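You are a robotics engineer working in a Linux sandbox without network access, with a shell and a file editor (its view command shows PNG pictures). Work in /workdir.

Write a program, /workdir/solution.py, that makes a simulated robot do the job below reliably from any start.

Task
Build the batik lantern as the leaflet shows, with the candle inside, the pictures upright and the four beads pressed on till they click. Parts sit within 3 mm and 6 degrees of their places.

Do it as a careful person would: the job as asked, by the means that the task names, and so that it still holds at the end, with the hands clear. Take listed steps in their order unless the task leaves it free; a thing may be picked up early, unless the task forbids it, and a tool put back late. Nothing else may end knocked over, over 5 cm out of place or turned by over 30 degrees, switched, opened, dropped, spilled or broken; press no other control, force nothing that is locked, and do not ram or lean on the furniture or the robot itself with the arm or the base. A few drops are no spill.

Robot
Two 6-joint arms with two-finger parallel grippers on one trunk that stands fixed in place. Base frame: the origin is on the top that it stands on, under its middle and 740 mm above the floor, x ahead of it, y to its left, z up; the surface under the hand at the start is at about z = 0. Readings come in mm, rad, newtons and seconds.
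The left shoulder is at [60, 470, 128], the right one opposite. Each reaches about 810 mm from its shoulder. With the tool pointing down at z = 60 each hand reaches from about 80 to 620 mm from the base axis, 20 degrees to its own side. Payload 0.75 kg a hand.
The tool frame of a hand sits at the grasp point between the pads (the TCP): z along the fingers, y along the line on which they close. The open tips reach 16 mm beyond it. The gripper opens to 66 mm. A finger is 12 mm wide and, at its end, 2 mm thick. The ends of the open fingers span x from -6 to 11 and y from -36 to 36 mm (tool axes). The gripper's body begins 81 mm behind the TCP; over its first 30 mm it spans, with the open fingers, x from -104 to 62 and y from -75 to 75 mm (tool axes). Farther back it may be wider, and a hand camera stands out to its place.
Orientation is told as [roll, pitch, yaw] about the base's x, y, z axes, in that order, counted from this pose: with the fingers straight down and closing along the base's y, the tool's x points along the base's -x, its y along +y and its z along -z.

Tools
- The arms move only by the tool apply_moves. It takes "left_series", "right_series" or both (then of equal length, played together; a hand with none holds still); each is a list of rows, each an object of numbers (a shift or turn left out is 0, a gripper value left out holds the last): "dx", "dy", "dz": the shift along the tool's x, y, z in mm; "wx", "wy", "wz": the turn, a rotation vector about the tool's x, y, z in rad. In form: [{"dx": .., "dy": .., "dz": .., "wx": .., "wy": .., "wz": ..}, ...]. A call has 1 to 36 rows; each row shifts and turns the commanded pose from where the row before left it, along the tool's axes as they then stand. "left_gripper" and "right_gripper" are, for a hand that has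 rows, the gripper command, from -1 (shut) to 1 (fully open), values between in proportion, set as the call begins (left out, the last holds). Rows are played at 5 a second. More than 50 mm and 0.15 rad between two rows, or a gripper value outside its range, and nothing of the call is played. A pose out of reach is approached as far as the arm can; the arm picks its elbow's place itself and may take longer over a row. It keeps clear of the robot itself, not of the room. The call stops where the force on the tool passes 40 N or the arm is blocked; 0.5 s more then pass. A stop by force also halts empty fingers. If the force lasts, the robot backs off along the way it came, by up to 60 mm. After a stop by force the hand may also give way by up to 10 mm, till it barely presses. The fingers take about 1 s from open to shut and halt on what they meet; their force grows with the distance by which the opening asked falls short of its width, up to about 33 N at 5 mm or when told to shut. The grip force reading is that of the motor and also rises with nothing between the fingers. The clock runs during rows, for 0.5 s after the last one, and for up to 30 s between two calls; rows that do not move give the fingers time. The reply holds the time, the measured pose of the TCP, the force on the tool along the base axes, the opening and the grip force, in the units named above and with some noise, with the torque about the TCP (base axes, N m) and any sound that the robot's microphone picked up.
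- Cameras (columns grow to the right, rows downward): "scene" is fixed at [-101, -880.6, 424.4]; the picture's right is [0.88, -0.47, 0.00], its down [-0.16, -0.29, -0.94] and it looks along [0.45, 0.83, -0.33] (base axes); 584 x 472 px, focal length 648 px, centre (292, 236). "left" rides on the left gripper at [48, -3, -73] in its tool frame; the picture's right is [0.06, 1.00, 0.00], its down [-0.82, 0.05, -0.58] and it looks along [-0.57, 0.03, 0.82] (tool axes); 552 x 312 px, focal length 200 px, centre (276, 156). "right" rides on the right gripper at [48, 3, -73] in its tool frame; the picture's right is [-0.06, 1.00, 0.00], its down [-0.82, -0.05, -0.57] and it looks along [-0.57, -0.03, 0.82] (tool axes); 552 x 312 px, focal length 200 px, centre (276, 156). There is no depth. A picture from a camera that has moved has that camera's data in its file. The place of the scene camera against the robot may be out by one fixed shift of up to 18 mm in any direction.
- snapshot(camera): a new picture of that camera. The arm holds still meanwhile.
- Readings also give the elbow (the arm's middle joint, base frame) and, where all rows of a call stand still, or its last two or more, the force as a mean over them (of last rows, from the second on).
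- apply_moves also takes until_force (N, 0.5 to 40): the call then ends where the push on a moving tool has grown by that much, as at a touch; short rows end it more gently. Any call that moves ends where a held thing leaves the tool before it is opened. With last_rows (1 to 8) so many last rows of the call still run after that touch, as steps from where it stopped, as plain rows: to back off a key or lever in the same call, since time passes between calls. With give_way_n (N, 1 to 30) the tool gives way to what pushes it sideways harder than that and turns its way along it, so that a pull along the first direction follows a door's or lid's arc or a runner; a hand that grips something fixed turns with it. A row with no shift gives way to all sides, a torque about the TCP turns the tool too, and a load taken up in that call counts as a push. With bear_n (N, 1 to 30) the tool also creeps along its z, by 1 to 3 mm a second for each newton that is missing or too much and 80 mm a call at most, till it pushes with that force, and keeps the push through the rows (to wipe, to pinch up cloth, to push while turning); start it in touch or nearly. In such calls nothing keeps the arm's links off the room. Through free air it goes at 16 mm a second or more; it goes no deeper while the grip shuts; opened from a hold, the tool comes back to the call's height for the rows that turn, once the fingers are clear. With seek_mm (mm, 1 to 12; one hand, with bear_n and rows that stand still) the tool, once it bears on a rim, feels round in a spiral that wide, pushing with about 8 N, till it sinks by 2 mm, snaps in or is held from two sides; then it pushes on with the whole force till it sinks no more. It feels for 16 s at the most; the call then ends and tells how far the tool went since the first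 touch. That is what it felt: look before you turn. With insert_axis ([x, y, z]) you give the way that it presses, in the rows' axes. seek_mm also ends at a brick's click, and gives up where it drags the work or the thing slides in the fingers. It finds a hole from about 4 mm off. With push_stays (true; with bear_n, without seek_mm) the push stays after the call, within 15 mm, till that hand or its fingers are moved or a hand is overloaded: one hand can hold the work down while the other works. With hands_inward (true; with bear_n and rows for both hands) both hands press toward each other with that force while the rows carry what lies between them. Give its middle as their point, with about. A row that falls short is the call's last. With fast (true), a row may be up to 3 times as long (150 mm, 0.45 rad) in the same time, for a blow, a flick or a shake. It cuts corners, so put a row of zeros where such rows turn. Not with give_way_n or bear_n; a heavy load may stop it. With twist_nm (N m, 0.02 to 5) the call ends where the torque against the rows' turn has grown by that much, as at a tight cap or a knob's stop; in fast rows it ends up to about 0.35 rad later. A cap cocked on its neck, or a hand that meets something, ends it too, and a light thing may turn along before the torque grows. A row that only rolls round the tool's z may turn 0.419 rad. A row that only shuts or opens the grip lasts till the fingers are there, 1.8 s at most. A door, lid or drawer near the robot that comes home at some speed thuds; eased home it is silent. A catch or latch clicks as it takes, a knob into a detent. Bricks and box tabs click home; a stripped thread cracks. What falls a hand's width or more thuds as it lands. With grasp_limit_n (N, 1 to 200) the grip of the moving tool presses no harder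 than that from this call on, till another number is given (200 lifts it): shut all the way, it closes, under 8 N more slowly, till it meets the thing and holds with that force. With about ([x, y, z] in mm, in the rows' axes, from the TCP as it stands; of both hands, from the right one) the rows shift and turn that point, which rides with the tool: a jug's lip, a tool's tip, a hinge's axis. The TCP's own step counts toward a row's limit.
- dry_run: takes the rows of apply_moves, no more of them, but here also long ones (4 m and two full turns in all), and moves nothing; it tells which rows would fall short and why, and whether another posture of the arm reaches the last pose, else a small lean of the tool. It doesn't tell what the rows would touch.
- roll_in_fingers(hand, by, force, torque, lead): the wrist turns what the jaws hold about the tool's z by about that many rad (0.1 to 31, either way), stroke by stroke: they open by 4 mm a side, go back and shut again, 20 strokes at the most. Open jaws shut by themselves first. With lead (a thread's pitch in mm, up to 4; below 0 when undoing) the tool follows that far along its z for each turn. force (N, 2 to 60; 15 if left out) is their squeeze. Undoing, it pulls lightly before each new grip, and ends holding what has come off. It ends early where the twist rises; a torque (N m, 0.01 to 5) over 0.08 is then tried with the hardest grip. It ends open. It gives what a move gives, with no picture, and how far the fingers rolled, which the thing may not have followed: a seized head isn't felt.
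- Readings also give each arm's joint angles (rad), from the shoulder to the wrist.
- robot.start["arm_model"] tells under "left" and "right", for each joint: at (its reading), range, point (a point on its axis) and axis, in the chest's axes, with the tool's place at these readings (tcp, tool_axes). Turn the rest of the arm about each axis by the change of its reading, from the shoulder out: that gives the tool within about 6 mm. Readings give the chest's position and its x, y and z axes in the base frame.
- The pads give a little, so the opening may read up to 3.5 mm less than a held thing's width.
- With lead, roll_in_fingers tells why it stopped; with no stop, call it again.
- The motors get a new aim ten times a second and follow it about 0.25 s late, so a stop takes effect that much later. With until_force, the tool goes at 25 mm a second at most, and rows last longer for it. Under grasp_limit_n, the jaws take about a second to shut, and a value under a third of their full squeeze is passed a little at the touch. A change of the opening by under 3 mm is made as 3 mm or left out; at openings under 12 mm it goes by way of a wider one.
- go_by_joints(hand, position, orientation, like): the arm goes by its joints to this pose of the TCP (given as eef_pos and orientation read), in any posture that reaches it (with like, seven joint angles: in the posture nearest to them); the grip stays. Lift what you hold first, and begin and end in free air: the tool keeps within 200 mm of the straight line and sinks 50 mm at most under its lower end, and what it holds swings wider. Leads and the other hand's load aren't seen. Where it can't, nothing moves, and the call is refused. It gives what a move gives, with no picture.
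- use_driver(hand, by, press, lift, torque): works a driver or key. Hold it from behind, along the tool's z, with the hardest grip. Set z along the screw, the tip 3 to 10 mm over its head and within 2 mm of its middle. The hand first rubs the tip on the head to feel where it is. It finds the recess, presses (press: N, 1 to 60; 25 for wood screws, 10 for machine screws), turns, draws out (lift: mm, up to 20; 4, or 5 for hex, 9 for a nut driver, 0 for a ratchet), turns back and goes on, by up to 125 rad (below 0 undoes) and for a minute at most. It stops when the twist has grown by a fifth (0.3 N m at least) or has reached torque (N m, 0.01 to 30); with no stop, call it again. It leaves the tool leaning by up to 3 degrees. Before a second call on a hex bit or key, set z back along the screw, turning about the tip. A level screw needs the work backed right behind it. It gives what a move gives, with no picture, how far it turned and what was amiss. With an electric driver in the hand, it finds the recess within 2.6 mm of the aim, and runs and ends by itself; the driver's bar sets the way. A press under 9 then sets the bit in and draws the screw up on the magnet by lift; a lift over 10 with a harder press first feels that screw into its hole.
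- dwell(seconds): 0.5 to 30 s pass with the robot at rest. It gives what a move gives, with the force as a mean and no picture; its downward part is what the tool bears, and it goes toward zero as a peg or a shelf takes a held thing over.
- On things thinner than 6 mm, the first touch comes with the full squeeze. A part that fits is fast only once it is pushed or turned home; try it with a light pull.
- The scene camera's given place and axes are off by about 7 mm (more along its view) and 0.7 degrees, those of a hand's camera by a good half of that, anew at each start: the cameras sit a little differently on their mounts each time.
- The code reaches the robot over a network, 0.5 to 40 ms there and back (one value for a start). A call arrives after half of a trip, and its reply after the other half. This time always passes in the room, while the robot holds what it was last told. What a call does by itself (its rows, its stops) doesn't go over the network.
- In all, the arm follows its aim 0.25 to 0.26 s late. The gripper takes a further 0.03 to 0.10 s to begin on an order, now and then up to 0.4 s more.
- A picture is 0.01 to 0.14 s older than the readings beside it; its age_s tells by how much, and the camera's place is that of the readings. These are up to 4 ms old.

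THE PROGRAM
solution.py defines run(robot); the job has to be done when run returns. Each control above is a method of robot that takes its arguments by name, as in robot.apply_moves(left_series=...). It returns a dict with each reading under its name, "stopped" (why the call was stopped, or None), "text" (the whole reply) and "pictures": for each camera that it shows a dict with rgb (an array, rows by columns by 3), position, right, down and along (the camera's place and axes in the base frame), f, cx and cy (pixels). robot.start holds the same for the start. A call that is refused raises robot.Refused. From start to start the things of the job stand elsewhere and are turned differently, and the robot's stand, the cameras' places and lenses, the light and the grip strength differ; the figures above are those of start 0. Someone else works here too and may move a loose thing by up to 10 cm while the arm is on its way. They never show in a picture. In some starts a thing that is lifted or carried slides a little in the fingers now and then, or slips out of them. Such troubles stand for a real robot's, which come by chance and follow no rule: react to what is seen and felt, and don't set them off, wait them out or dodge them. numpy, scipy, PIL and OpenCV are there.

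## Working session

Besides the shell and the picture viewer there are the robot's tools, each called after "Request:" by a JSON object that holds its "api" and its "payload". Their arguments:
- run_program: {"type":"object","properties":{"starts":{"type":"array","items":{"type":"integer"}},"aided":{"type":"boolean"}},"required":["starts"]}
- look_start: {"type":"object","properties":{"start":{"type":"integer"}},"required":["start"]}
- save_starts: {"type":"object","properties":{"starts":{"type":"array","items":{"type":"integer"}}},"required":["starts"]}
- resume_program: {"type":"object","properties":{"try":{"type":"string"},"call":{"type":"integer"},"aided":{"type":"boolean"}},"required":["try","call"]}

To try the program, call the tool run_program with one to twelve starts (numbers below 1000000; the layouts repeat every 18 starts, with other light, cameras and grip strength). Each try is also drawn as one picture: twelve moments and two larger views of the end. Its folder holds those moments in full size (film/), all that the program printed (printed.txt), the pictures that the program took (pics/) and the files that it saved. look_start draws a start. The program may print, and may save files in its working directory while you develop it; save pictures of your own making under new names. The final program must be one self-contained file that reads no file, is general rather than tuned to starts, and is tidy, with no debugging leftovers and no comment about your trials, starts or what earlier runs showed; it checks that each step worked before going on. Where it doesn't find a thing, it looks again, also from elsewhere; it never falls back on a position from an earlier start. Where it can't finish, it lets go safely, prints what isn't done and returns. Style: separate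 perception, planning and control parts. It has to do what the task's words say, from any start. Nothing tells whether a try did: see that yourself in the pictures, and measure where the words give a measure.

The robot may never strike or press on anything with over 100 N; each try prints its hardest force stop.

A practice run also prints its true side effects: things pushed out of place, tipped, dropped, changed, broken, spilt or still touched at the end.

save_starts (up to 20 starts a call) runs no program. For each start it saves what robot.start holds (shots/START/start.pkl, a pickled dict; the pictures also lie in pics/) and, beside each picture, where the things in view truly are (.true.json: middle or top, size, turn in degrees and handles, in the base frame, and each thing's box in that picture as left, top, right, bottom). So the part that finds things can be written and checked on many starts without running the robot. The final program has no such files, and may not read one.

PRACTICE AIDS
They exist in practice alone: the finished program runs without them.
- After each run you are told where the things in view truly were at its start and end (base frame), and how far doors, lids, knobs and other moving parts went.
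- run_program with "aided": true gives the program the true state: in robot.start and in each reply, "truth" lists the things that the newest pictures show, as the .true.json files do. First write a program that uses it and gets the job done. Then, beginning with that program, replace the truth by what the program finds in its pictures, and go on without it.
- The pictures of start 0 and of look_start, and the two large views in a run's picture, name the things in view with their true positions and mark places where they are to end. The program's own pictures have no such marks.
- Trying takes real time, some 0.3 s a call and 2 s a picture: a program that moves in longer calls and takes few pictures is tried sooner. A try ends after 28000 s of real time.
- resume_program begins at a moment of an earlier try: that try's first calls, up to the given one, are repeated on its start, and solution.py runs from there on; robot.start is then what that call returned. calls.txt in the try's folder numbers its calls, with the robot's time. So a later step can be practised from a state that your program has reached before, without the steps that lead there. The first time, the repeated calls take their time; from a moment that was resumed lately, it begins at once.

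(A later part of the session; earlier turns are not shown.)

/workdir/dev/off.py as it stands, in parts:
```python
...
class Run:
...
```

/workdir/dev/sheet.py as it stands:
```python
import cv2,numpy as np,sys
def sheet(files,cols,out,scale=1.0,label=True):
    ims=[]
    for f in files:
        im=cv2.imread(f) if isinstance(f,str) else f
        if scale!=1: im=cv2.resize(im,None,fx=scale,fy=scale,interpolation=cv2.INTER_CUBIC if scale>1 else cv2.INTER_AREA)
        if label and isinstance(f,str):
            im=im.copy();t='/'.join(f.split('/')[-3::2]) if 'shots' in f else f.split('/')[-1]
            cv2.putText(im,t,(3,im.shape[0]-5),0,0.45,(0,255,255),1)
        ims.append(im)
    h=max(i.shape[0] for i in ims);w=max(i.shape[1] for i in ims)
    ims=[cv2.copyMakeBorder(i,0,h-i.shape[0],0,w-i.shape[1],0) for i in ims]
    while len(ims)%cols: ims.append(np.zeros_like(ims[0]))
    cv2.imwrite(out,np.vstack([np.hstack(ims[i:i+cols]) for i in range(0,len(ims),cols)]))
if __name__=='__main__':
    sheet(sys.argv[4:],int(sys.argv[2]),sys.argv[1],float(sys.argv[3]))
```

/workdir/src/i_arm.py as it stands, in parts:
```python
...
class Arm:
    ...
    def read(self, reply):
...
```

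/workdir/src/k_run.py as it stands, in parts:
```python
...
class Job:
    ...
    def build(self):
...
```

```bash
cd /workdir; cat src/k_run.py dev/harness.py dev/off.py dev/load.py
```

```text
# ======================================================================================
# The job
# ======================================================================================

ATTEMPTS = 4


class Job:
    def __init__(self, robot):
        self.worker = Worker(robot)
        self.arms, self.bench, self.planner = self.worker.arms, self.worker.bench, self.worker.planner
        self.move = None
        self.home = None
        self.built = []
        self.clicked = []

    def persist(self, step, *arguments):
        """Tries a step till it works, putting things in order after each failure."""
        for attempt in range(ATTEMPTS):
            self.move = None
            try:
                return step(*arguments)
            except Trouble as trouble:
                print(f"Trouble: {trouble}.")
                if attempt == ATTEMPTS - 1:
                    raise
                self.recover(isinstance(trouble, Lost))

    def recover(self, lost):
        if self.move and not lost:
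            self.planner.failures.append(self.move)
        self.free_hands(lost)

    def free_hands(self, search=False):
        """Lifts empty hands clear, and puts held parts back where they came from."""
        for arm in self.arms:
            if not arm.held and arm.pose[2, 3] < 220:
                arm.relax()
                if self.move and arm is self.move.arm:
                    arm.grip(max(arm.opening, HANDLING[self.move.part.name].opening))
                arm.slide(raised(arm.linkage, arm.pose, min(arm.pose[2, 3] + 70, 220)), free=False)
        if search:
            self.worker.survey(self.bench.find_again)
        for arm in self.arms:
            if arm.held:
                rack, local = self.home
                if rack:
                    self.worker.put_in(arm, rack, local, rack.shape.boxes.max((0, 1))[2] - FLOOR)
                else:
                    self.worker.set_down(arm, local)

    def take(self, move):
        self.move = move
        rack = move.part.parent
        self.home = rack, move.pose if rack is None else inverse(rack.pose) @ move.pose
        self.worker.take(move)

    def make_room(self, station):
        for part in self.bench.all("roof", "candle", "bead"):
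            move = self.planner.in_the_way(part, station) and self.planner.move_aside(part, station)
            if move:
                self.take(move)
                self.worker.set_down(move.arm, move.place)

    def place_base(self):
        """Brings the base to where both hands reach it, its first two sockets the farthest from the posts."""
        station, base = self.planner.station(), self.bench.one("base")
        self.make_room(station)
        if gap(station, base.pose)[0] > 0:
            if clearance(apply(station, box_points(base.shape)), self.planner.obstacles(base)) < 4:
                raise Trouble("the place for the base is not free")
            self.take(self.planner.next_move([base], [station]))
            self.worker.set_down(self.move.arm, self.move.place)
        self.bench.calibration.release(base)
        posts = self.bench.one("post rack").place
        base.local = max(quarter_turns(base.local), key=lambda pose: np.linalg.norm((pose @ SLOTS[0])[:3, 3] - posts))

    def add_part(self, kind, places):
        """Brings a part to the first of these places."""
        base = self.bench.one("base")
        parts = [part for part in self.bench.all(kind) if part not in self.built]
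        if not parts:
            raise Lost(f"no {kind} was found")
        move = self.planner.next_move(parts, [base.pose @ place for place in places[:len(parts)]])
        local = inverse(base.pose) @ move.place
        self.take(move)
        self.worker.put_in(move.arm, base, local, HANDLING[kind].rim)
        self.built.append(move.part)
        if clicked(move.arm):
            self.clicked.append(move.part)

    def click_home(self, bead):
        if bead not in self.clicked and not self.worker.press(bead):
            raise Trouble("the bead did not click")
        self.clicked.append(bead)

    def build(self):
        for arm in self.arms:
            arm.slide(raised(arm.linkage, arm.pose, 280))
        self.worker.survey(self.bench.survey)
        self.persist(self.place_base)
        for kind, places in STEPS.items():
            for k in range(len(places)):
                self.persist(self.add_part, kind, places[k:])
                if kind == "bead":
                    self.persist(self.click_home, self.built[-1])

    def not_done(self):
        counts = {kind: len(places) - sum(part.name == kind for part in self.built) for kind, places in STEPS.items()}
        lines = [f"{count} x {kind} not in place" for kind, count in counts.items() if count]
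        return lines + ["a bead did not click" for part in self.built if part.name == "bead" and part not in self.clicked]


def run(robot):
    job = Job(robot)
    try:
        job.build()
    except (Trouble, robot.Refused) as trouble:
        print(f"Stopped: {trouble}.")
    for step in (job.free_hands, lambda: job.worker.park(*job.arms)):
        with contextlib.suppress(Trouble, robot.Refused):
            step()
    print("Not done: " + "; ".join(job.not_done()) if job.not_done() else "The lantern is built.")
"""dev-only: runs the real program with tracing"""
import pickle,time,sys,traceback,copy,os
import load
from load import *
class Rec:
    def __init__(s,robot):s._r=robot;s.start=robot.start;s.items=[('start',{},robot.start)];s.Refused=robot.Refused;s.n=0;s.truth=robot.start.get('truth',[])
    def __getattr__(s,name):
        if name.startswith('_'):raise AttributeError(name)
        def f(**k):
            r=getattr(s._r,name)(**k);s.n+=1;q=dict(r)
            q['pictures']={c:{**p,'rgb':cv2.imencode('.png',p['rgb'])[1]} for c,p in r.get('pictures',{}).items()};s.items.append((name,k,q))
            if name=='snapshot':s.truth=r.get('truth',[])
            if r.get('heard'):log('HEARD',r['heard'])
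            if r.get('stopped'):log('STOPPED',r['stopped'][:150])
            if 'out of reach' in r.get('text',''):log('OUT OF REACH')
            return r
        return f
R=None;F=None;STATES={};JOB=None
def log(*a):print(R.n,*a,file=F,flush=True)
def V(T,d=1):
    v=to_vector(T);return np.r_[v[:3],v[3:]/DEG].round(d).tolist()
NM={'base':'lantern base','roof':'lantern roof','post':'grooved post','bead':'corner bead','candle':'battery candle'}
def true(b):
    c=apply(b.pose,(0,0,b.shape.boxes[:,1,2].max()/2));T=[t for t in R.truth if t['name']==NM.get(b.name,b.name)]
    if not T:return ''
    t=min(T,key=lambda t:np.linalg.norm(c-t['centre']));return 'err%s tilt%s'%((c-t['centre']).round().astype(int).tolist(),t['tilt'])
class Pk(pickle.Pickler):
    def persistent_id(s,o):
        if isinstance(o,Rec):return 'robot'
        if isinstance(o,Calibration):return 'cal'
        if isinstance(o,dict) and 'text' in o and 'stopped' in o:return 'reply'
        if isinstance(o,Shape):
            for k,v in SHAPES.items():
                if o is v:return k
def wrap_(cls,name,before=None,after=None):
    f=getattr(cls,name)
    def g(self,*a,**k):
        c=before(self,*a,**k) if before else None
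        r=f(self,*a,**k)
        if after:after(self,r,c,*a,**k)
        return r
    setattr(cls,name,g)
import io
def state(self,r,c):
    b=io.BytesIO();Pk(b).dump((JOB.arms,JOB.bench,JOB.worker.seats));STATES[R.n]=b.getvalue()
wrap_(Arm,'look',after=state)
def ini(self,r,c,robot):
    global JOB;JOB=self
wrap_(Job,'__init__',after=ini)
wrap_(Worker,'survey',after=lambda s,r,c,f:log('SURVEY missing',s.bench.missing(),[k.name for k in s.bench.fixtures][5:],[(b.name,V(b.pose,0)[:2],true(b)) for b in s.bench.things if b.parent is None],[(a.mount_known,(a.linkage.errors[:6]/DEG).round(1).tolist()) for a in s.arms]))
wrap_(Planner,'station',after=lambda s,r,c:log('STATION',V(r,0)))
wrap_(Worker,'take',lambda s,m:log('TAKE',m.part.name,m.arm.side,'cost %.1f'%m.cost,'tilt %.0f'%(tilt_of(m.hold@TOOL_DOWN)/DEG),V(m.pose,0)[:2],'->',V(m.place,0)[:2]),lambda s,r,c,m:log('  taken',V(m.arm.seat.local),m.arm.opening))
wrap_(Worker,'look_at',lambda s,a,b,*x:inverse(a.pose)@b.pose,lambda s,f,c,a,b,*x:log('    look',b.name,'q %.2f %.2f n %d'%(f.quality(b),f.quality(b.chain()[-1]),f.count(b.chain()[-1])),'moved',V(inverse(c)@inverse(a.pose)@b.pose),true(b)))
def seat_after(s,v,c,a):
    m=Match(v,a.held,[*s.bench.things,*v.fingers],2);log('    seat',V(a.seat.local),'q %.2f n %d'%(m.support()/(len(m.points)+5),len(m.points)),true(a.held))
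wrap_(Worker,'look_at_seat',after=seat_after)
wrap_(Worker,'align',lambda *a:R.n,lambda s,r,c,a,m,aim,l:log('   aligned',R.n-c,V(inverse(m.pose@aim)@a.held.pose)))
def low_b(s,a,place,rim,fp):
    s.tr=[];f=a.slide
    def g(*x,**k):
        r=f(*x,**k);s.tr.append((*V(inverse(place)@a.held.pose)[:3],round(a.push,1))) if a.held else 0;return r
    a.slide=g
def low_a(s,r,c,a,place,rim,fp):
    del a.slide;log('   LOWER',a.held.name,'h %.1f'%r,'free %.1f'%fp,s.tr)
_lower=Worker.lower
def lower(s,a,*x):
    low_b(s,a,*x)
    try:r=_lower(s,a,*x)
    except Exception:
        del a.slide;raise
    low_a(s,r,0,a,*x);return r
Worker.lower=lower
wrap_(Worker,'press',lambda s,b:R.n,lambda s,r,c,b:log('  PRESS',r,[(x[2].get('left_mean force',[0]*3)[2],x[2].get('right_mean force',[0]*3)[2]) for x in R.items[c+1:] if x[0]!='snapshot'][-12:]))
def tr(s,lost):log('TROUBLE',traceback.format_exc().strip().split('\n')[-1])
wrap_(Job,'recover',tr)
def go(robot):
    global R,F;R=Rec(robot);F=open('trace.txt','w');t=time.time()
    try:load.run(R)
    except BaseException:log(traceback.format_exc());raise
    finally:
        log('END',JOB.not_done(),'cpu %d wall %d'%(time.process_time(),time.time()-t));pickle.dump(R.items,open('log.pkl','wb'));pickle.dump(STATES,open('states.pkl','wb'))
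"""offline access to traced runs"""
from load import *
import io
from sheet import sheet
def V(T,d=1):
    v=to_vector(T);return np.r_[v[:3],v[3:]/DEG].round(d).tolist()
class Run:
    def __init__(s,name):
        s.name=name;s.L=pickle.load(open(f'/workdir/runs/{name}/log.pkl','rb'));s.S=pickle.load(open(f'/workdir/runs/{name}/states.pkl','rb'))
    def rgb(s,n):
        p=next(iter(s.L[n][2]['pictures'].values()));return cv2.imdecode(p['rgb'],1)
    def at(s,n):
        """worker, arm and view as they were just after picture n"""
        n=max(k for k in s.S if k<=n)
        class Un(pickle.Unpickler):
            def persistent_load(u,k):return SHAPES.get(k)
        arms,B,seats=Un(io.BytesIO(s.S[n])).load();side=s.L[n][1]['camera'];a=arms[side=='right']
        B.calibration=Calibration([k.linkage for k in arms])
        W=Worker.__new__(Worker);W.arms,W.bench,W.seats=arms,B,seats;W.planner=Planner(arms,B)
        v=HandView({**s.L[n][2]['pictures'][side],'rgb':s.rgb(n)},a.linkage,a.joints,a.hand,a.mount,a.opening);v.n=n;v.truth=s.L[n][2].get('truth',[]);a.look=lambda:v
        return W,a,v
def overlay(W,v,bodies,scale=2,crop=None,around=None,half=60):
    ms=[Match(v,b,[*W.bench.things,*v.fingers],2) for b in bodies]
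    if around is not None:
        c=v.project(np.array(around,float)).round().astype(int);c=np.clip(c,half,v.size-half);crop=(c[0]-half,c[1]-half,c[0]+half,c[1]+half)
    im=draw(v,ms,scale,crop).copy();cv2.putText(im,str(v.n),(3,14),0,.5,(0,255,255),1);return im
if __name__=='__main__':
    r=Run(sys.argv[1]);ims=[]
    for n in map(int,sys.argv[2:]):
        W,a,v=r.at(n);ims.append(overlay(W,v,W.bench.things,1.4 if False else 2))
    sheet(ims,2,'/workdir/v/a.png',0.7)
"""loads src/*.py into one namespace"""
import glob,sys,os,pickle
_g=globals()
for _f in sorted(glob.glob('/workdir/src/*.py')):
    exec(compile(open(_f).read(),_f,'exec'),_g)
np.set_printoptions(precision=2,suppress=True,linewidth=200)
def cam_pose(p): return from_axes([p['right'],p['down'],p['along']],p['position'])
def read_pose(r,h):
    T=shift(*r[h+'_eef_pos']);T[:3,:3]=Rotation.from_euler('xyz',r[h+'_orientation']).as_matrix();return T@TOOL_DOWN
def draw(view,matches,scale=3,crop=None,rgb=None):
    im=(np.clip(view.image*np.array(TABLE_GREEN),0,255)).astype(np.uint8)[...,::-1]
    im=cv2.resize(im,None,fx=scale,fy=scale,interpolation=cv2.INTER_CUBIC)
    for m in matches:
        if m.view is not view or not len(m.points):continue
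        px=view.project(apply(m.body.pose,m.points));e=m.errors()
        for p,ee,t in zip(px,e,m.trust):
            c=(0,255,0) if t>0.4 and abs(ee)<0.9 else (0,0,255) if t>0.4 else (255,0,255)
            cv2.circle(im,tuple(np.round(((p+0.5)*scale-0.5)*16).astype(int)),14,c,-1,cv2.LINE_AA,4)
    if crop: im=im[crop[1]*scale:crop[3]*scale,crop[0]*scale:crop[2]*scale]
    return im
```

```bash
cd /workdir; cat > dev/build.sh <<'EOF'
#!/bin/bash
# build.sh final | dev
cd /workdir
if [ "$1" = dev ]; then cp dev/x_dev_solution.py solution.py; else
python - <<'PY'
import glob
parts=[open(f).read().strip('\n') for f in sorted(glob.glob('/workdir/src/*.py'))]
open('/workdir/solution.py','w').write('\n\n\n'.join(parts)+'\n')
PY
fi
wc -l solution.py
EOF
chmod +x dev/build.sh; cat dev/x_dev_solution.py; cut -c1-260 runs/027_start3/trace.txt | awk '$1>=290 && $1<=430'
```

```text
import sys
sys.path.insert(0,'/workdir/dev')
from harness import go as run
300    LOWER flower pane h 0.4 free 2.5 [(-2.0, 1.6, 100.5, 2.9), (-1.7, 1.4, 94.1, 2.5), (-2.2, 1.8, 79.7, 1.7), (-1.6, 1.3, 66.2, 2.4), (-1.4, 2.7, 50.9, 3.1), (-1.4, 2.3, 36.8, 2.2), (-1.2, 1.7, 23.8, 2.0), (-1.4, 1.3, 10.1, 2.5), (-2.1, 1.4, 2.0, 2.7), (-0
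304     look flower pane q 0.70 0.90 n 905 moved [-0.9, 0.7, -0.1, 0.1, 0.1, 0.5] err[3, 0, 0] tilt0
304 TAKE flower pane right cost 0.4 tilt 6 [460.0, -239.0] -> [258.0, -28.0]
307     look flower pane q 0.87 0.91 n 401 moved [-0.4, 0.2, -0.8, -0.0, 0.1, -0.2] err[1, -1, 0] tilt0
309     look flower pane q 0.96 0.96 n 451 moved [-0.2, 0.3, 0.1, 0.1, 0.0, -0.1] err[1, -1, 0] tilt0
313   taken [3.8, 0.0, 12.0, 0.0, -0.1, 0.0] 3.1
315     seat [3.3, 0.0, 9.9, 0.1, 0.2, 0.1] q 0.88 n 142 err[3, 0, 1] tilt1
315     look base q 0.84 0.84 n 391 moved [-0.6, -0.7, -0.3, -0.2, 0.1, -0.1] err[3, 0, 0] tilt0
320     look base q 0.84 0.84 n 446 moved [0.2, 0.2, 0.3, 0.1, 0.1, -0.0] err[3, 0, 0] tilt0
322     look base q 0.83 0.83 n 444 moved [0.1, -0.0, 0.1, -0.0, -0.1, -0.0] err[3, 0, 0] tilt0
327     look base q 0.82 0.82 n 447 moved [0.1, 0.2, 0.0, 0.0, -0.1, -0.0] err[3, 0, 0] tilt0
330     look base q 0.82 0.82 n 427 moved [-0.1, -0.1, -0.2, 0.0, 0.2, 0.0] err[3, 0, 0] tilt0
330    aligned 14 [0.3, 0.6, 1.6, 0.2, 0.0, 0.1]
341    LOWER flower pane h 0.6 free 4.2 [(0.5, 0.9, 100.5, 2.7), (0.6, 0.6, 95.3, 3.1), (0.3, 0.9, 80.6, 2.4), (-0.5, 1.3, 64.7, 2.1), (0.2, 0.5, 51.8, 2.0), (0.3, 0.6, 39.4, 2.9), (0.1, 0.3, 24.3, 2.7), (0.2, -0.2, 12.6, 2.6), (-0.0, -0.3, 0.6, 4.5), (0.5, -0
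345     look flower pane q 0.71 0.86 n 850 moved [0.4, 0.3, 0.1, 0.1, 0.1, 0.2] err[2, 0, 0] tilt0
345 TAKE fish pane right cost 0.4 tilt 6 [428.0, -335.0] -> [228.0, -79.0]
348     look fish pane q 0.84 0.91 n 241 moved [0.4, -0.2, -0.6, 0.0, 0.1, -0.2] err[1, 0, 0] tilt0
350     look fish pane q 0.93 0.96 n 266 moved [0.2, -0.2, 0.1, 0.0, 0.0, -0.1] err[1, 0, 0] tilt0
357   taken [4.1, 0.0, 12.6, 0.0, 0.2, 0.0] 3.1
360     seat [4.5, -0.0, 12.7, 0.1, 0.2, 0.2] q 0.92 n 123 err[2, 0, 0] tilt1
360     look base q 0.75 0.75 n 443 moved [-0.9, 0.7, -0.4, 0.0, 0.3, -0.0] err[3, 0, 0] tilt0
365     look base q 0.69 0.69 n 392 moved [0.1, -0.9, 2.4, 1.1, 0.0, -0.2] err[-1, -1, -3] tilt3
368     look base q 0.47 0.47 n 436 moved [3.2, -2.0, -1.7, -1.1, -0.5, -2.5] err[2, 2, 0] tilt0
372     look base q 0.74 0.74 n 415 moved [-0.6, -0.4, -0.1, -0.2, 0.3, -0.1] err[3, 2, 0] tilt0
372    aligned 11 [0.2, 0.2, 0.9, -0.3, -0.2, 0.4]
408    LOWER fish pane h 35.9 free 7.2 [(0.7, 0.4, 104.4, 2.7), (0.5, -0.3, 102.2, 2.6), (1.0, 0.6, 99.5, 5.0), (2.1, 1.9, 98.0, 10.8), (2.0, 1.3, 95.5, 10.6), (2.3, 1.8, 95.2, 9.7), (3.5, 2.3, 93.1, 11.1), (3.0, 1.8, 90.5, 8.9), (3.4, 2.0, 87.9, 8.1), (2.4, 1
410     seat [4.7, 0.1, 21.6, 3.4, 25.3, 2.3] q 0.55 n 110 err[25, 3, -33] tilt62
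410     look base q 0.66 0.66 n 321 moved [4.3, -6.8, 0.2, -0.2, 0.2, -2.0] err[3, 0, 0] tilt0
414     look base q 0.83 0.83 n 277 moved [-0.2, 0.9, -0.5, 0.1, -0.2, 0.1] err[3, 0, 0] tilt0
417     look base q 0.81 0.81 n 270 moved [-0.4, -0.1, 0.1, -0.0, 0.1, -0.0] err[3, 0, 0] tilt0
419     look base q 0.81 0.81 n 268 moved [0.4, -0.3, 0.1, 0.0, -0.1, -0.1] err[3, 0, 0] tilt0
419    aligned 8 [0.4, 0.2, -0.1, 0.2, -0.0, -0.0]
430    LOWER fish pane h 1.5 free 2.5 [(0.1, -0.6, 99.4, 2.2), (-0.5, -0.3, 87.7, 2.1), (-0.2, -0.6, 73.3, 1.9), (1.0, -1.8, 59.3, 2.5), (1.1, -1.0, 45.4, 2.4), (1.0, -1.0, 31.4, 2.0), (1.5, -1.2, 17.5, 2.3), (2.8, -0.3, 5.2, 3.9), (3.0, -0.2, 2.7, 4.8), (3.4,
```

```bash
cd /workdir; grep -v "look\|seat \|aligned" runs/027_start8/trace.txt | cut -c1-420; echo; grep -v "look\|seat \|aligned" runs/027_start11/trace.txt | cut -c1-620
```

```text
48 SURVEY missing [] ['leaflet'] [('base', [289.0, -69.0], 'err[-2, 1, 0] tilt0'), ('roof', [157.0, -308.0], 'err[-2, 2, 0] tilt0'), ('post rack', [329.0, 159.0], 'err[-2, 0, 0] tilt0'), ('pane rack', [424.0, -331.0], 'err[-3, 1, 0] tilt0'), ('candle', [463.0, 92.0], 'err[-1, 1, 0] tilt0'), ('bead', [70.0, 85.0], 'err[-45, 121, 0] tilt0'), ('bead', [114.0, -35.0], 'err[-1, 1, 0] tilt0'), ('bead', [68.0, 264.0], 'err[
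48 STATION [215.0, -35.0, 0.0, 0.0, 0.0, 15.0]
48 TAKE bead left cost 0.6 tilt 0 [114.0, -35.0] -> [150.0, 125.0]
58   taken [3.9, 0.0, 11.7, 0.0, 0.1, 0.0] 18.9
63    LOWER bead h -2.8 free 2.5 [(-0.1, 0.7, 0.3, 2.5), (0.1, 0.6, -2.8, 10.6)]
67 TAKE base right cost 0.3 tilt 0 [289.0, -69.0] -> [215.0, -35.0]
78   taken [3.8, 0.0, 11.5, 0.0, -0.1, 0.0] 42.0
84    LOWER base h 0.6 free 2.5 [(-0.7, 0.8, 4.0, 0.8), (-0.2, 1.9, 0.6, 6.2), (-0.2, 2.0, 0.6, 13.3)]
88 TAKE candle left cost 1.1 tilt 0 [463.0, 92.0] -> [214.0, -33.0]
99   taken [3.7, 0.0, 11.8, 0.0, 0.0, 0.0] 36.6
108    LOWER candle h -0.5 free 2.5 [(0.5, 0.0, 10.5, 2.5), (0.3, -0.1, 3.7, 1.8), (-0.3, 0.3, 1.0, 2.5), (0.1, 0.1, -0.5, 10.7)]
112 TAKE post left cost 0.3 tilt 0 [328.0, 132.0] -> [163.0, -1.0]
122   taken [3.6, 0.0, 11.4, 0.0, -0.0, 0.0] 19.2
134    LOWER post h -0.2 free 2.5 [(0.1, 1.1, 10.8, 1.9), (0.1, -0.0, 4.9, 3.0), (-0.1, -0.0, 0.7, 2.5), (0.5, -0.1, -0.2, 10.1)]
138 TAKE post left cost 0.6 tilt 8 [332.0, 187.0] -> [183.0, -82.0]
152   taken [5.0, 0.0, 12.7, 0.0, 0.3, 0.0] 18.9
164    LOWER post h -0.2 free 2.5 [(-0.5, -0.1, 10.0, 3.0), (-0.4, 0.5, 6.4, 1.3), (-0.3, 0.4, 4.0, 2.5), (0.3, 1.1, -0.1, 0.6), (0.1, 0.0, -0.3, 1.3), (0.0, -1.0, -0.2, 11.9)]
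168 TAKE post left cost 0.4 tilt 8 [326.0, 79.0] -> [265.0, -60.0]
177   taken [3.5, 0.0, 12.4, 0.0, -0.0, 0.0] 19.2
186    LOWER post h -0.1 free 2.5 [(-0.5, -0.3, 10.4, 2.8), (-0.4, -0.4, 3.2, 2.7), (0.3, -0.3, 0.1, 1.1), (-3.0, -0.9, -0.1, 7.7)]
190 TAKE post left cost 0.3 tilt 0 [333.0, 244.0] -> [243.0, 21.0]
205   taken [3.1, 0.0, 11.0, 0.0, -0.1, 0.0] 18.9
217    LOWER post h 0.2 free 2.5 [(0.1, 1.1, 10.5, 6.9), (0.2, 1.3, 7.8, 6.5), (0.2, 0.5, 1.4, 2.9), (0.2, 0.9, 0.2, 9.5)]
221 TAKE flower pane right cost 0.4 tilt 6 [386.0, -290.0] -> [172.0, -41.0]
233   taken [3.8, 0.0, 12.2, 0.0, -0.0, 0.0] 2.7
249    LOWER flower pane h 0.3 free 3.9 [(0.7, -0.0, 102.3, 3.6), (0.7, -0.0, 97.2, 3.4), (-0.1, 0.0, 81.5, 3.3), (0.4, -0.2, 68.5, 2.5), (-0.5, 0.1, 53.0, 2.7), (-0.2, -0.1, 40.4, 2.8), (0.3, 1.1, 27.0, 3.0), (-1.0, 0.1, 10.7, 2.6), (-0.8, -0.7, 2.7, 3.2), (-0.9, 0.4, 0.4, -0.8), (1.1, -1.5, 0.3, 14.3)]
253 TAKE flower pane right cost 0.5 tilt 6 [464.0, -373.0] -> [254.0, -20.0]
264   taken [3.6, 0.0, 12.2, 0.0, -0.1, 0.0] 2.7
284    LOWER flower pane h 0.4 free 4.6 [(0.1, -0.6, 103.1, 4.5), (-0.4, 0.1, 97.3, 4.3), (0.0, -0.2, 85.7, 3.8), (-0.6, 0.5, 80.5, 3.2), (0.7, -0.3, 66.9, 2.9), (0.3, -0.1, 50.1, 2.4), (-1.2, -0.1, 36.7, 2.8), (-0.4, -0.3, 24.0, 2.7), (-0.8, -0.2, 11.0, 2.8), (-0.9, -0.3, 2.6, 2.8), (0.5, -1.6, 0.8, 2.2), (0.9, -2.1, 0.6, 5.6), (2.3, -2.8, 0.4, 14.6)]
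288 TAKE fish pane right cost 0.5 tilt 6 [412.0, -387.0] -> [223.0, -71.0]
299   taken [4.3, 0.0, 11.9, 0.0, -0.3, 0.0] 2.7
319    LOWER fish pane h 0.7 free 3.4 [(-1.0, 0.7, 103.6, 3.3), (-0.5, 0.0, 97.7, 3.3), (0.3, 0.8, 83.3, 3.3), (0.2, 0.1, 68.8, 3.1), (0.2, -0.2, 54.8, 2.8), (0.0, -0.5, 41.4, 3.0), (-0.2, -0.9, 27.7, 3.1), (0.9, -0.0, 13.2, 2.8), (0.7, -0.4, 2.7, 2.6), (1.6, 0.1, 0.7, 9.7)]
323 TAKE fish pane right cost 0.6 tilt 12 [437.0, -277.0] -> [203.0, 10.0]
338   taken [4.2, 0.0, 12.3, 0.0, 0.1, 0.0] 2.7
355    LOWER fish pane h 2.4 free 5.4 [(-0.6, -0.8, 101.7, 4.9), (0.4, -1.4, 96.2, 4.0), (0.0, -2.1, 84.1, 3.9), (0.0, -2.0, 81.0, 3.8), (-0.4, -2.8, 66.0, 3.4), (-0.5, -2.9, 51.0, 2.3), (-0.7, -1.9, 36.1, 2.8), (-1.8, -2.4, 21.9, 2.8), (-1.1, -2.4, 9.2, 2.9), (-0.1, -2.1, 2.8, 3.8), (-0.2, 0.9, 2.4, 12.9)]
359 TAKE roof right cost 0.3 tilt 0 [157.0, -308.0] -> [214.0, -31.0]
369   taken [4.4, 0.0, 11.6, 0.0, 0.1, 0.0] 18.9
380    LOWER roof h -0.6 free 2.5 [(0.1, -0.7, 12.9, 1.9), (-0.0, -0.6, 8.5, 1.7), (-0.2, 0.3, -0.5, 6.2), (0.1, 0.0, -0.6, 2.9), (0.9, 1.1, -0.6, 13.4)]
384 TAKE bead left cost 0.9 tilt 0 [68.0, 264.0] -> [162.0, -0.0]
394   taken [3.8, 0.0, 12.4, 0.0, -0.4, 0.0] 18.3
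415    LOWER bead h 0.6 free 2.5 [(-0.4, -0.4, 10.2, 2.5), (-0.7, -1.3, 2.2, 3.0), (-0.6, -0.7, 1.1, 2.3), (0.1, -0.6, 0.6, 7.6)]
433 HEARD snap
435   PRESS True [(2.62, -0.16), (-3.07, 0.19), (1.16, 0.4), (3.05, 0.18), (11.92, 0.02), (17.43, 0.16), (18.44, 0.17), (19.99, 0.17), (21.49, 0.09), (22.11, -0.02), (1.47, -0.14), (-3.39, 0.04)]
435 TAKE bead right cost 1.2 tilt 12 [149.0, 125.0] -> [183.0, -81.0]
437 TROUBLE load.Trouble: there is no free way for the arm
437 TAKE bead left cost 1.3 tilt 12 [149.0, 125.0] -> [183.0, -81.0]
446   taken [3.9, 0.0, 12.3, 0.0, 0.2, 0.0] 18.9
465    LOWER bead h 0.7 free 3.7 [(-0.7, -0.8, 9.2, 2.9), (-0.6, -0.6, 2.7, 2.7), (-0.2, -0.4, 1.0, 2.8), (-0.2, -0.3, 1.0, 4.5), (2.4, -0.5, 0.7, 11.6)]
483 HEARD snap
485   PRESS True [(2.44, -1.41), (2.29, 1.53), (2.13, 0.58), (1.85, -1.23), (1.72, -2.68), (1.83, -1.41), (1.36, 3.01), (1.47, 11.11), (1.09, 17.22), (0.96, 18.86), (0.95, 1.33), (0.88, -3.87)]
485 TAKE bead left cost 1.8 tilt 34 [70.0, 85.0] -> [264.0, -60.0]
489 TROUBLE load.Lost: the bead is not where it was
535 SURVEY missing [] ['leaflet'] [('base', [211.0, -29.0], 'err[-2, 2, 0] tilt0'), ('post rack', [329.0, 161.0], 'err[-1, 1, 0] tilt0'), ('pane rack', [422.0, -333.0], 'err[-3, 1, 0] tilt0'), ('bead', [351.0, 335.0], 'err[-2, 1, 0] tilt0'), ('bead', [104.0, 8.0], 'err[-58, 9, -129] tilt0')] [(True, [0.2, -1.0, 1.0, -0.9, -0.5, -0.2]), (True, [-1.3, -0.9, 1.1, 3.7, -0.1, -1.6])]
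535 TROUBLE load.Trouble: no hand can bring the bead to its place
535 TROUBLE load.Trouble: no hand can bring the bead to its place
535 END ['2 x bead not in place'] cpu 85 wall 982

48 SURVEY missing [] ['leaflet'] [('base', [172.0, -57.0], 'err[3, -2, 0] tilt0'), ('roof', [346.0, -24.0], 'err[2, -2, 0] tilt0'), ('post rack', [186.0, 197.0], ''), ('pane rack', [239.0, -268.0], 'err[2, -2, 0] tilt0'), ('candle', [32.0, 94.0], 'err[1, -3, 0] tilt0'), ('bead', [67.0, 327.0], 'err[0, -3, 0] tilt0'), ('bead', [298.0, 147.0], 'err[1, -2, 0] tilt0'), ('bead', [312.0, 404.0], 'err[0, -2, 0] tilt0'), ('bead', [209.0, 57.0], 'err[2, -3, 0] tilt0')] [(True, [2.0, -0.6, 0.5, -5.5, -0.6, 2.5]), (True, [-0.0, -1.4, 0.9, 1.0, -2.0, 2.3])]
48 STATION [215.0, -22.0, 0.0, 0.0, 0.0, 30.0]
48 TAKE roof left cost 0.4 tilt 10 [346.0, -24.0] -> [375.0, 50.0]
63   taken [1.7, 0.0, 9.9, 0.0, -0.7, 0.0] 18.8
70    LOWER roof h 1.2 free 2.5 [(1.8, 0.3, 6.8, 1.8), (2.4, 1.0, 2.3, 2.5), (2.2, 1.1, 1.4, 4.0), (2.4, 1.4, 1.2, 11.0)]
74 TAKE bead left cost 0.9 tilt 34 [209.0, 57.0] -> [300.0, 200.0]
84   taken [3.6, 0.0, 11.4, 0.0, -0.2, 0.0] 18.8
90    LOWER bead h -0.3 free 2.6 [(1.3, -1.2, 1.5, 2.7), (1.7, -0.4, -0.3, 12.4)]
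94 TAKE base right cost 0.3 tilt 0 [172.0, -57.0] -> [215.0, -22.0]
105   taken [4.0, 0.0, 12.1, 0.0, -0.1, 0.0] 42.0
110    LOWER base h 0.7 free 2.5 [(0.0, -0.3, 2.9, 0.3), (-0.2, -0.6, 0.7, 11.7)]
114 TAKE candle left cost 4.7 tilt 34 [32.0, 94.0] -> [215.0, -23.0]
116 TROUBLE load.Trouble: there is no free way for the arm
116 TAKE candle left cost 5.3 tilt 34 [32.0, 94.0] -> [215.0, -23.0]
117 TROUBLE load.Trouble: there is no free way for the arm
117 TAKE candle left cost 5.9 tilt 34 [32.0, 94.0] -> [215.0, -23.0]
118 TROUBLE load.Trouble: there is no free way for the arm
118 TAKE candle left cost 6.5 tilt 34 [32.0, 94.0] -> [215.0, -23.0]
119 END ['1 x candle not in place', '4 x post not in place', '2 x flower pane not in place', '2 x fish pane not in place', '1 x roof not in place', '4 x bead not in place'] cpu 54 wall 334
```

```bash
cd /workdir/dev; export OMP_NUM_THREADS=1 OPENBLAS_NUM_THREADS=1; python off.py 027_start3 360 365 368 372; python - <<'EOF'
from off import *
r=Run('027_start3')
for n in range(357,412):
    name,k,q=r.L[n]
    if name=='snapshot':
        print(n,'snap',[(t['name'][:8],np.round(t['centre'],1).tolist(),t['tilt']) for t in q['truth'] if t['name'] in('lantern base','fish pane')][:3]);continue
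    print(n,q['right_eef_pos'],q['right_contact_force'],q.get('right_mean force'),q['right_opening'],len(k.get('right_series',[])))
EOF
```

```text
357 [430.8, -332.2, 148.7] [1.1, 0.2, -3.8] [0.87, -0.05, -3.58] 3.1 9
358 [226.9, -77.9, 253.4] [3.0, 6.8, 2.4] None 3.1 36
359 [226.8, -78.2, 253.4] [2.1, 8.1, 2.7] [2.96, 7.51, 3.36] 3.1 3
360 snap [('lantern ', [215.0, -39.0, 9.0], 0), ('fish pan', [220.0, -79.0, 192.0], 1), ('fish pan', [511.0, -256.0, 58.0], 0)]
361 [231.4, -80.7, 250.2] [2.0, 6.7, 6.4] [2.19, 7.21, 7.19] 3.1 3
362 [235.7, -80.4, 238.0] [0.9, 2.3, 8.0] [1.32, 1.67, 7.41] 3.1 3
363 [233.4, -79.8, 238.0] [4.5, 7.2, 5.0] [4.02, 6.13, 5.45] 3.1 3
364 [232.6, -80.0, 238.0] [3.6, 5.2, 3.1] [3.59, 6.26, 3.8] 3.1 3
365 snap [('lantern ', [214.0, -39.0, 12.0], 3), ('fish pan', [213.0, -83.0, 179.0], 17), ('fish pan', [511.0, -256.0, 58.0], 0)]
366 [227.2, -82.1, 239.2] [3.2, 7.2, 4.7] [4.0, 7.58, 4.34] 3.1 3
367 [226.8, -81.6, 240.9] [1.3, 1.1, 0.0] [2.28, 1.47, -0.31] 3.1 3
368 snap [('lantern ', [213.0, -43.0, 9.0], 0), ('fish pan', [208.0, -84.0, 182.0], 16), ('fish pan', [511.0, -256.0, 58.0], 0)]
369 [227.2, -80.5, 237.7] [-3.3, -5.9, -3.7] [-2.32, -5.93, -3.64] 3.1 3
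370 [226.6, -83.0, 237.7] [1.5, 3.0, -1.1] [0.92, 2.89, -0.87] 3.1 3
371 [227.8, -82.4, 240.1] [2.8, 6.6, 3.0] [2.01, 7.27, 2.59] 3.1 3
372 snap [('lantern ', [213.0, -43.0, 9.0], 0), ('fish pan', [208.0, -85.0, 181.0], 17), ('fish pan', [511.0, -256.0, 58.0], 0)]
373 [228.1, -82.1, 235.7] [2.0, 7.1, 2.9] [2.16, 7.39, 2.66] 3.1 3
374 [228.1, -82.6, 233.5] [2.0, 7.7, 3.5] [2.36, 7.62, 2.64] 3.1 3
375 [228.2, -82.7, 230.8] [2.0, 7.1, 4.0] [2.53, 7.43, 4.97] 3.1 3
376 [228.4, -81.9, 229.3] [2.3, 3.0, 10.8] [1.89, 3.14, 10.82] 3.1 3
377 [228.6, -82.2, 226.8] [1.5, 3.8, 10.9] [2.28, 3.03, 10.63] 3.1 3
378 [228.7, -81.9, 226.5] [2.3, 1.5, 9.8] [1.8, 1.98, 9.69] 3.1 3
379 [229.3, -81.3, 224.4] [3.3, 2.6, 11.0] [3.17, 3.14, 11.06] 3.1 3
380 [229.1, -81.6, 221.8] [2.3, 3.2, 9.5] [2.6, 2.74, 8.92] 3.1 3
381 [229.4, -81.3, 219.2] [1.1, 0.8, 9.6] [1.97, 1.78, 8.14] 3.1 3
382 [228.9, -81.4, 216.3] [0.9, 0.7, 6.6] [1.45, 1.8, 7.25] 3.1 3
383 [228.7, -81.3, 214.3] [0.6, 1.7, 5.1] [1.9, 1.48, 6.42] 3.1 3
384 [228.9, -81.1, 212.4] [1.6, 0.7, 5.7] [1.45, 1.32, 6.25] 3.1 3
385 [228.5, -81.4, 209.1] [1.0, 1.1, 5.6] [1.29, 1.29, 5.71] 3.1 3
386 [228.3, -81.3, 207.7] [0.8, 1.4, 4.5] [1.33, 1.24, 5.62] 3.1 3
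387 [228.5, -81.3, 205.1] [1.0, 1.2, 4.1] [0.87, 1.1, 5.13] 3.1 3
388 [228.8, -80.8, 203.7] [1.2, 0.7, 6.0] [1.25, 1.01, 6.08] 3.1 3
389 [229.0, -81.0, 201.2] [1.2, 1.6, 5.0] [1.8, 1.31, 6.83] 3.1 3
390 [228.9, -80.4, 200.1] [1.5, 1.1, 6.4] [1.8, 1.19, 7.0] 3.1 3
391 [229.6, -80.5, 198.3] [2.4, 1.5, 6.5] [2.55, 2.54, 8.38] 3.1 3
392 [229.8, -80.7, 196.1] [3.2, 2.5, 7.6] [2.91, 2.62, 8.61] 3.1 3
393 [230.2, -80.5, 194.4] [2.5, 2.1, 8.7] [3.06, 3.0, 9.19] 3.1 3
394 [230.8, -80.6, 193.0] [3.4, 3.8, 8.6] [3.22, 2.65, 9.44] 3.1 3
395 [231.7, -80.6, 191.7] [3.7, 2.2, 9.3] [3.36, 2.59, 9.55] 3.1 3
396 [232.0, -80.4, 190.0] [2.7, 3.0, 9.2] [2.99, 2.21, 9.29] 3.1 3
397 [231.8, -80.2, 188.2] [2.2, 1.8, 8.5] [3.18, 2.18, 9.42] 3.1 3
398 [232.0, -80.2, 186.6] [2.9, 1.8, 8.1] [2.78, 1.86, 9.2] 3.1 3
399 [232.6, -80.5, 183.8] [3.5, 3.1, 8.6] [3.97, 3.64, 10.32] 3.1 3
400 [232.6, -80.3, 182.4] [2.5, 1.6, 8.9] [3.08, 1.77, 8.83] 3.1 3
401 [232.6, -80.8, 180.1] [3.8, 3.8, 9.2] [3.87, 3.31, 9.67] 3.1 3
402 [232.5, -81.0, 177.7] [2.5, 2.4, 8.4] [3.77, 3.21, 9.98] 3.1 3
403 [232.2, -81.3, 175.6] [3.4, 3.5, 8.8] [3.5, 2.37, 9.23] 3.1 3
404 [232.2, -81.2, 173.2] [2.2, 1.7, 7.0] [3.05, 1.89, 8.63] 3.1 3
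405 [232.0, -81.1, 169.9] [1.9, 1.4, 6.0] [3.07, 1.9, 7.72] 3.1 3
406 [231.3, -81.3, 167.5] [2.0, 0.1, 6.1] [2.3, 1.33, 6.4] 3.1 3
407 [231.1, -80.1, 167.2] [2.2, 1.4, 11.8] [1.26, 1.01, 10.17] 3.1 3
408 [230.3, -79.1, 167.1] [1.6, 1.8, 12.3] [0.71, 2.17, 13.61] 3.1 3
409 [229.2, -78.5, 254.7] [-1.6, -6.2, -3.8] [-2.4, -6.15, -4.12] 3.1 13
410 snap [('lantern ', [208.0, -47.0, 9.0], 0), ('fish pan', [183.0, -86.0, 222.0], 62), ('fish pan', [511.0, -256.0, 58.0], 0)]
411 [212.0, -91.7, 255.9] [1.4, 6.7, 2.4] [1.44, 6.37, 2.55] 3.1 10
```

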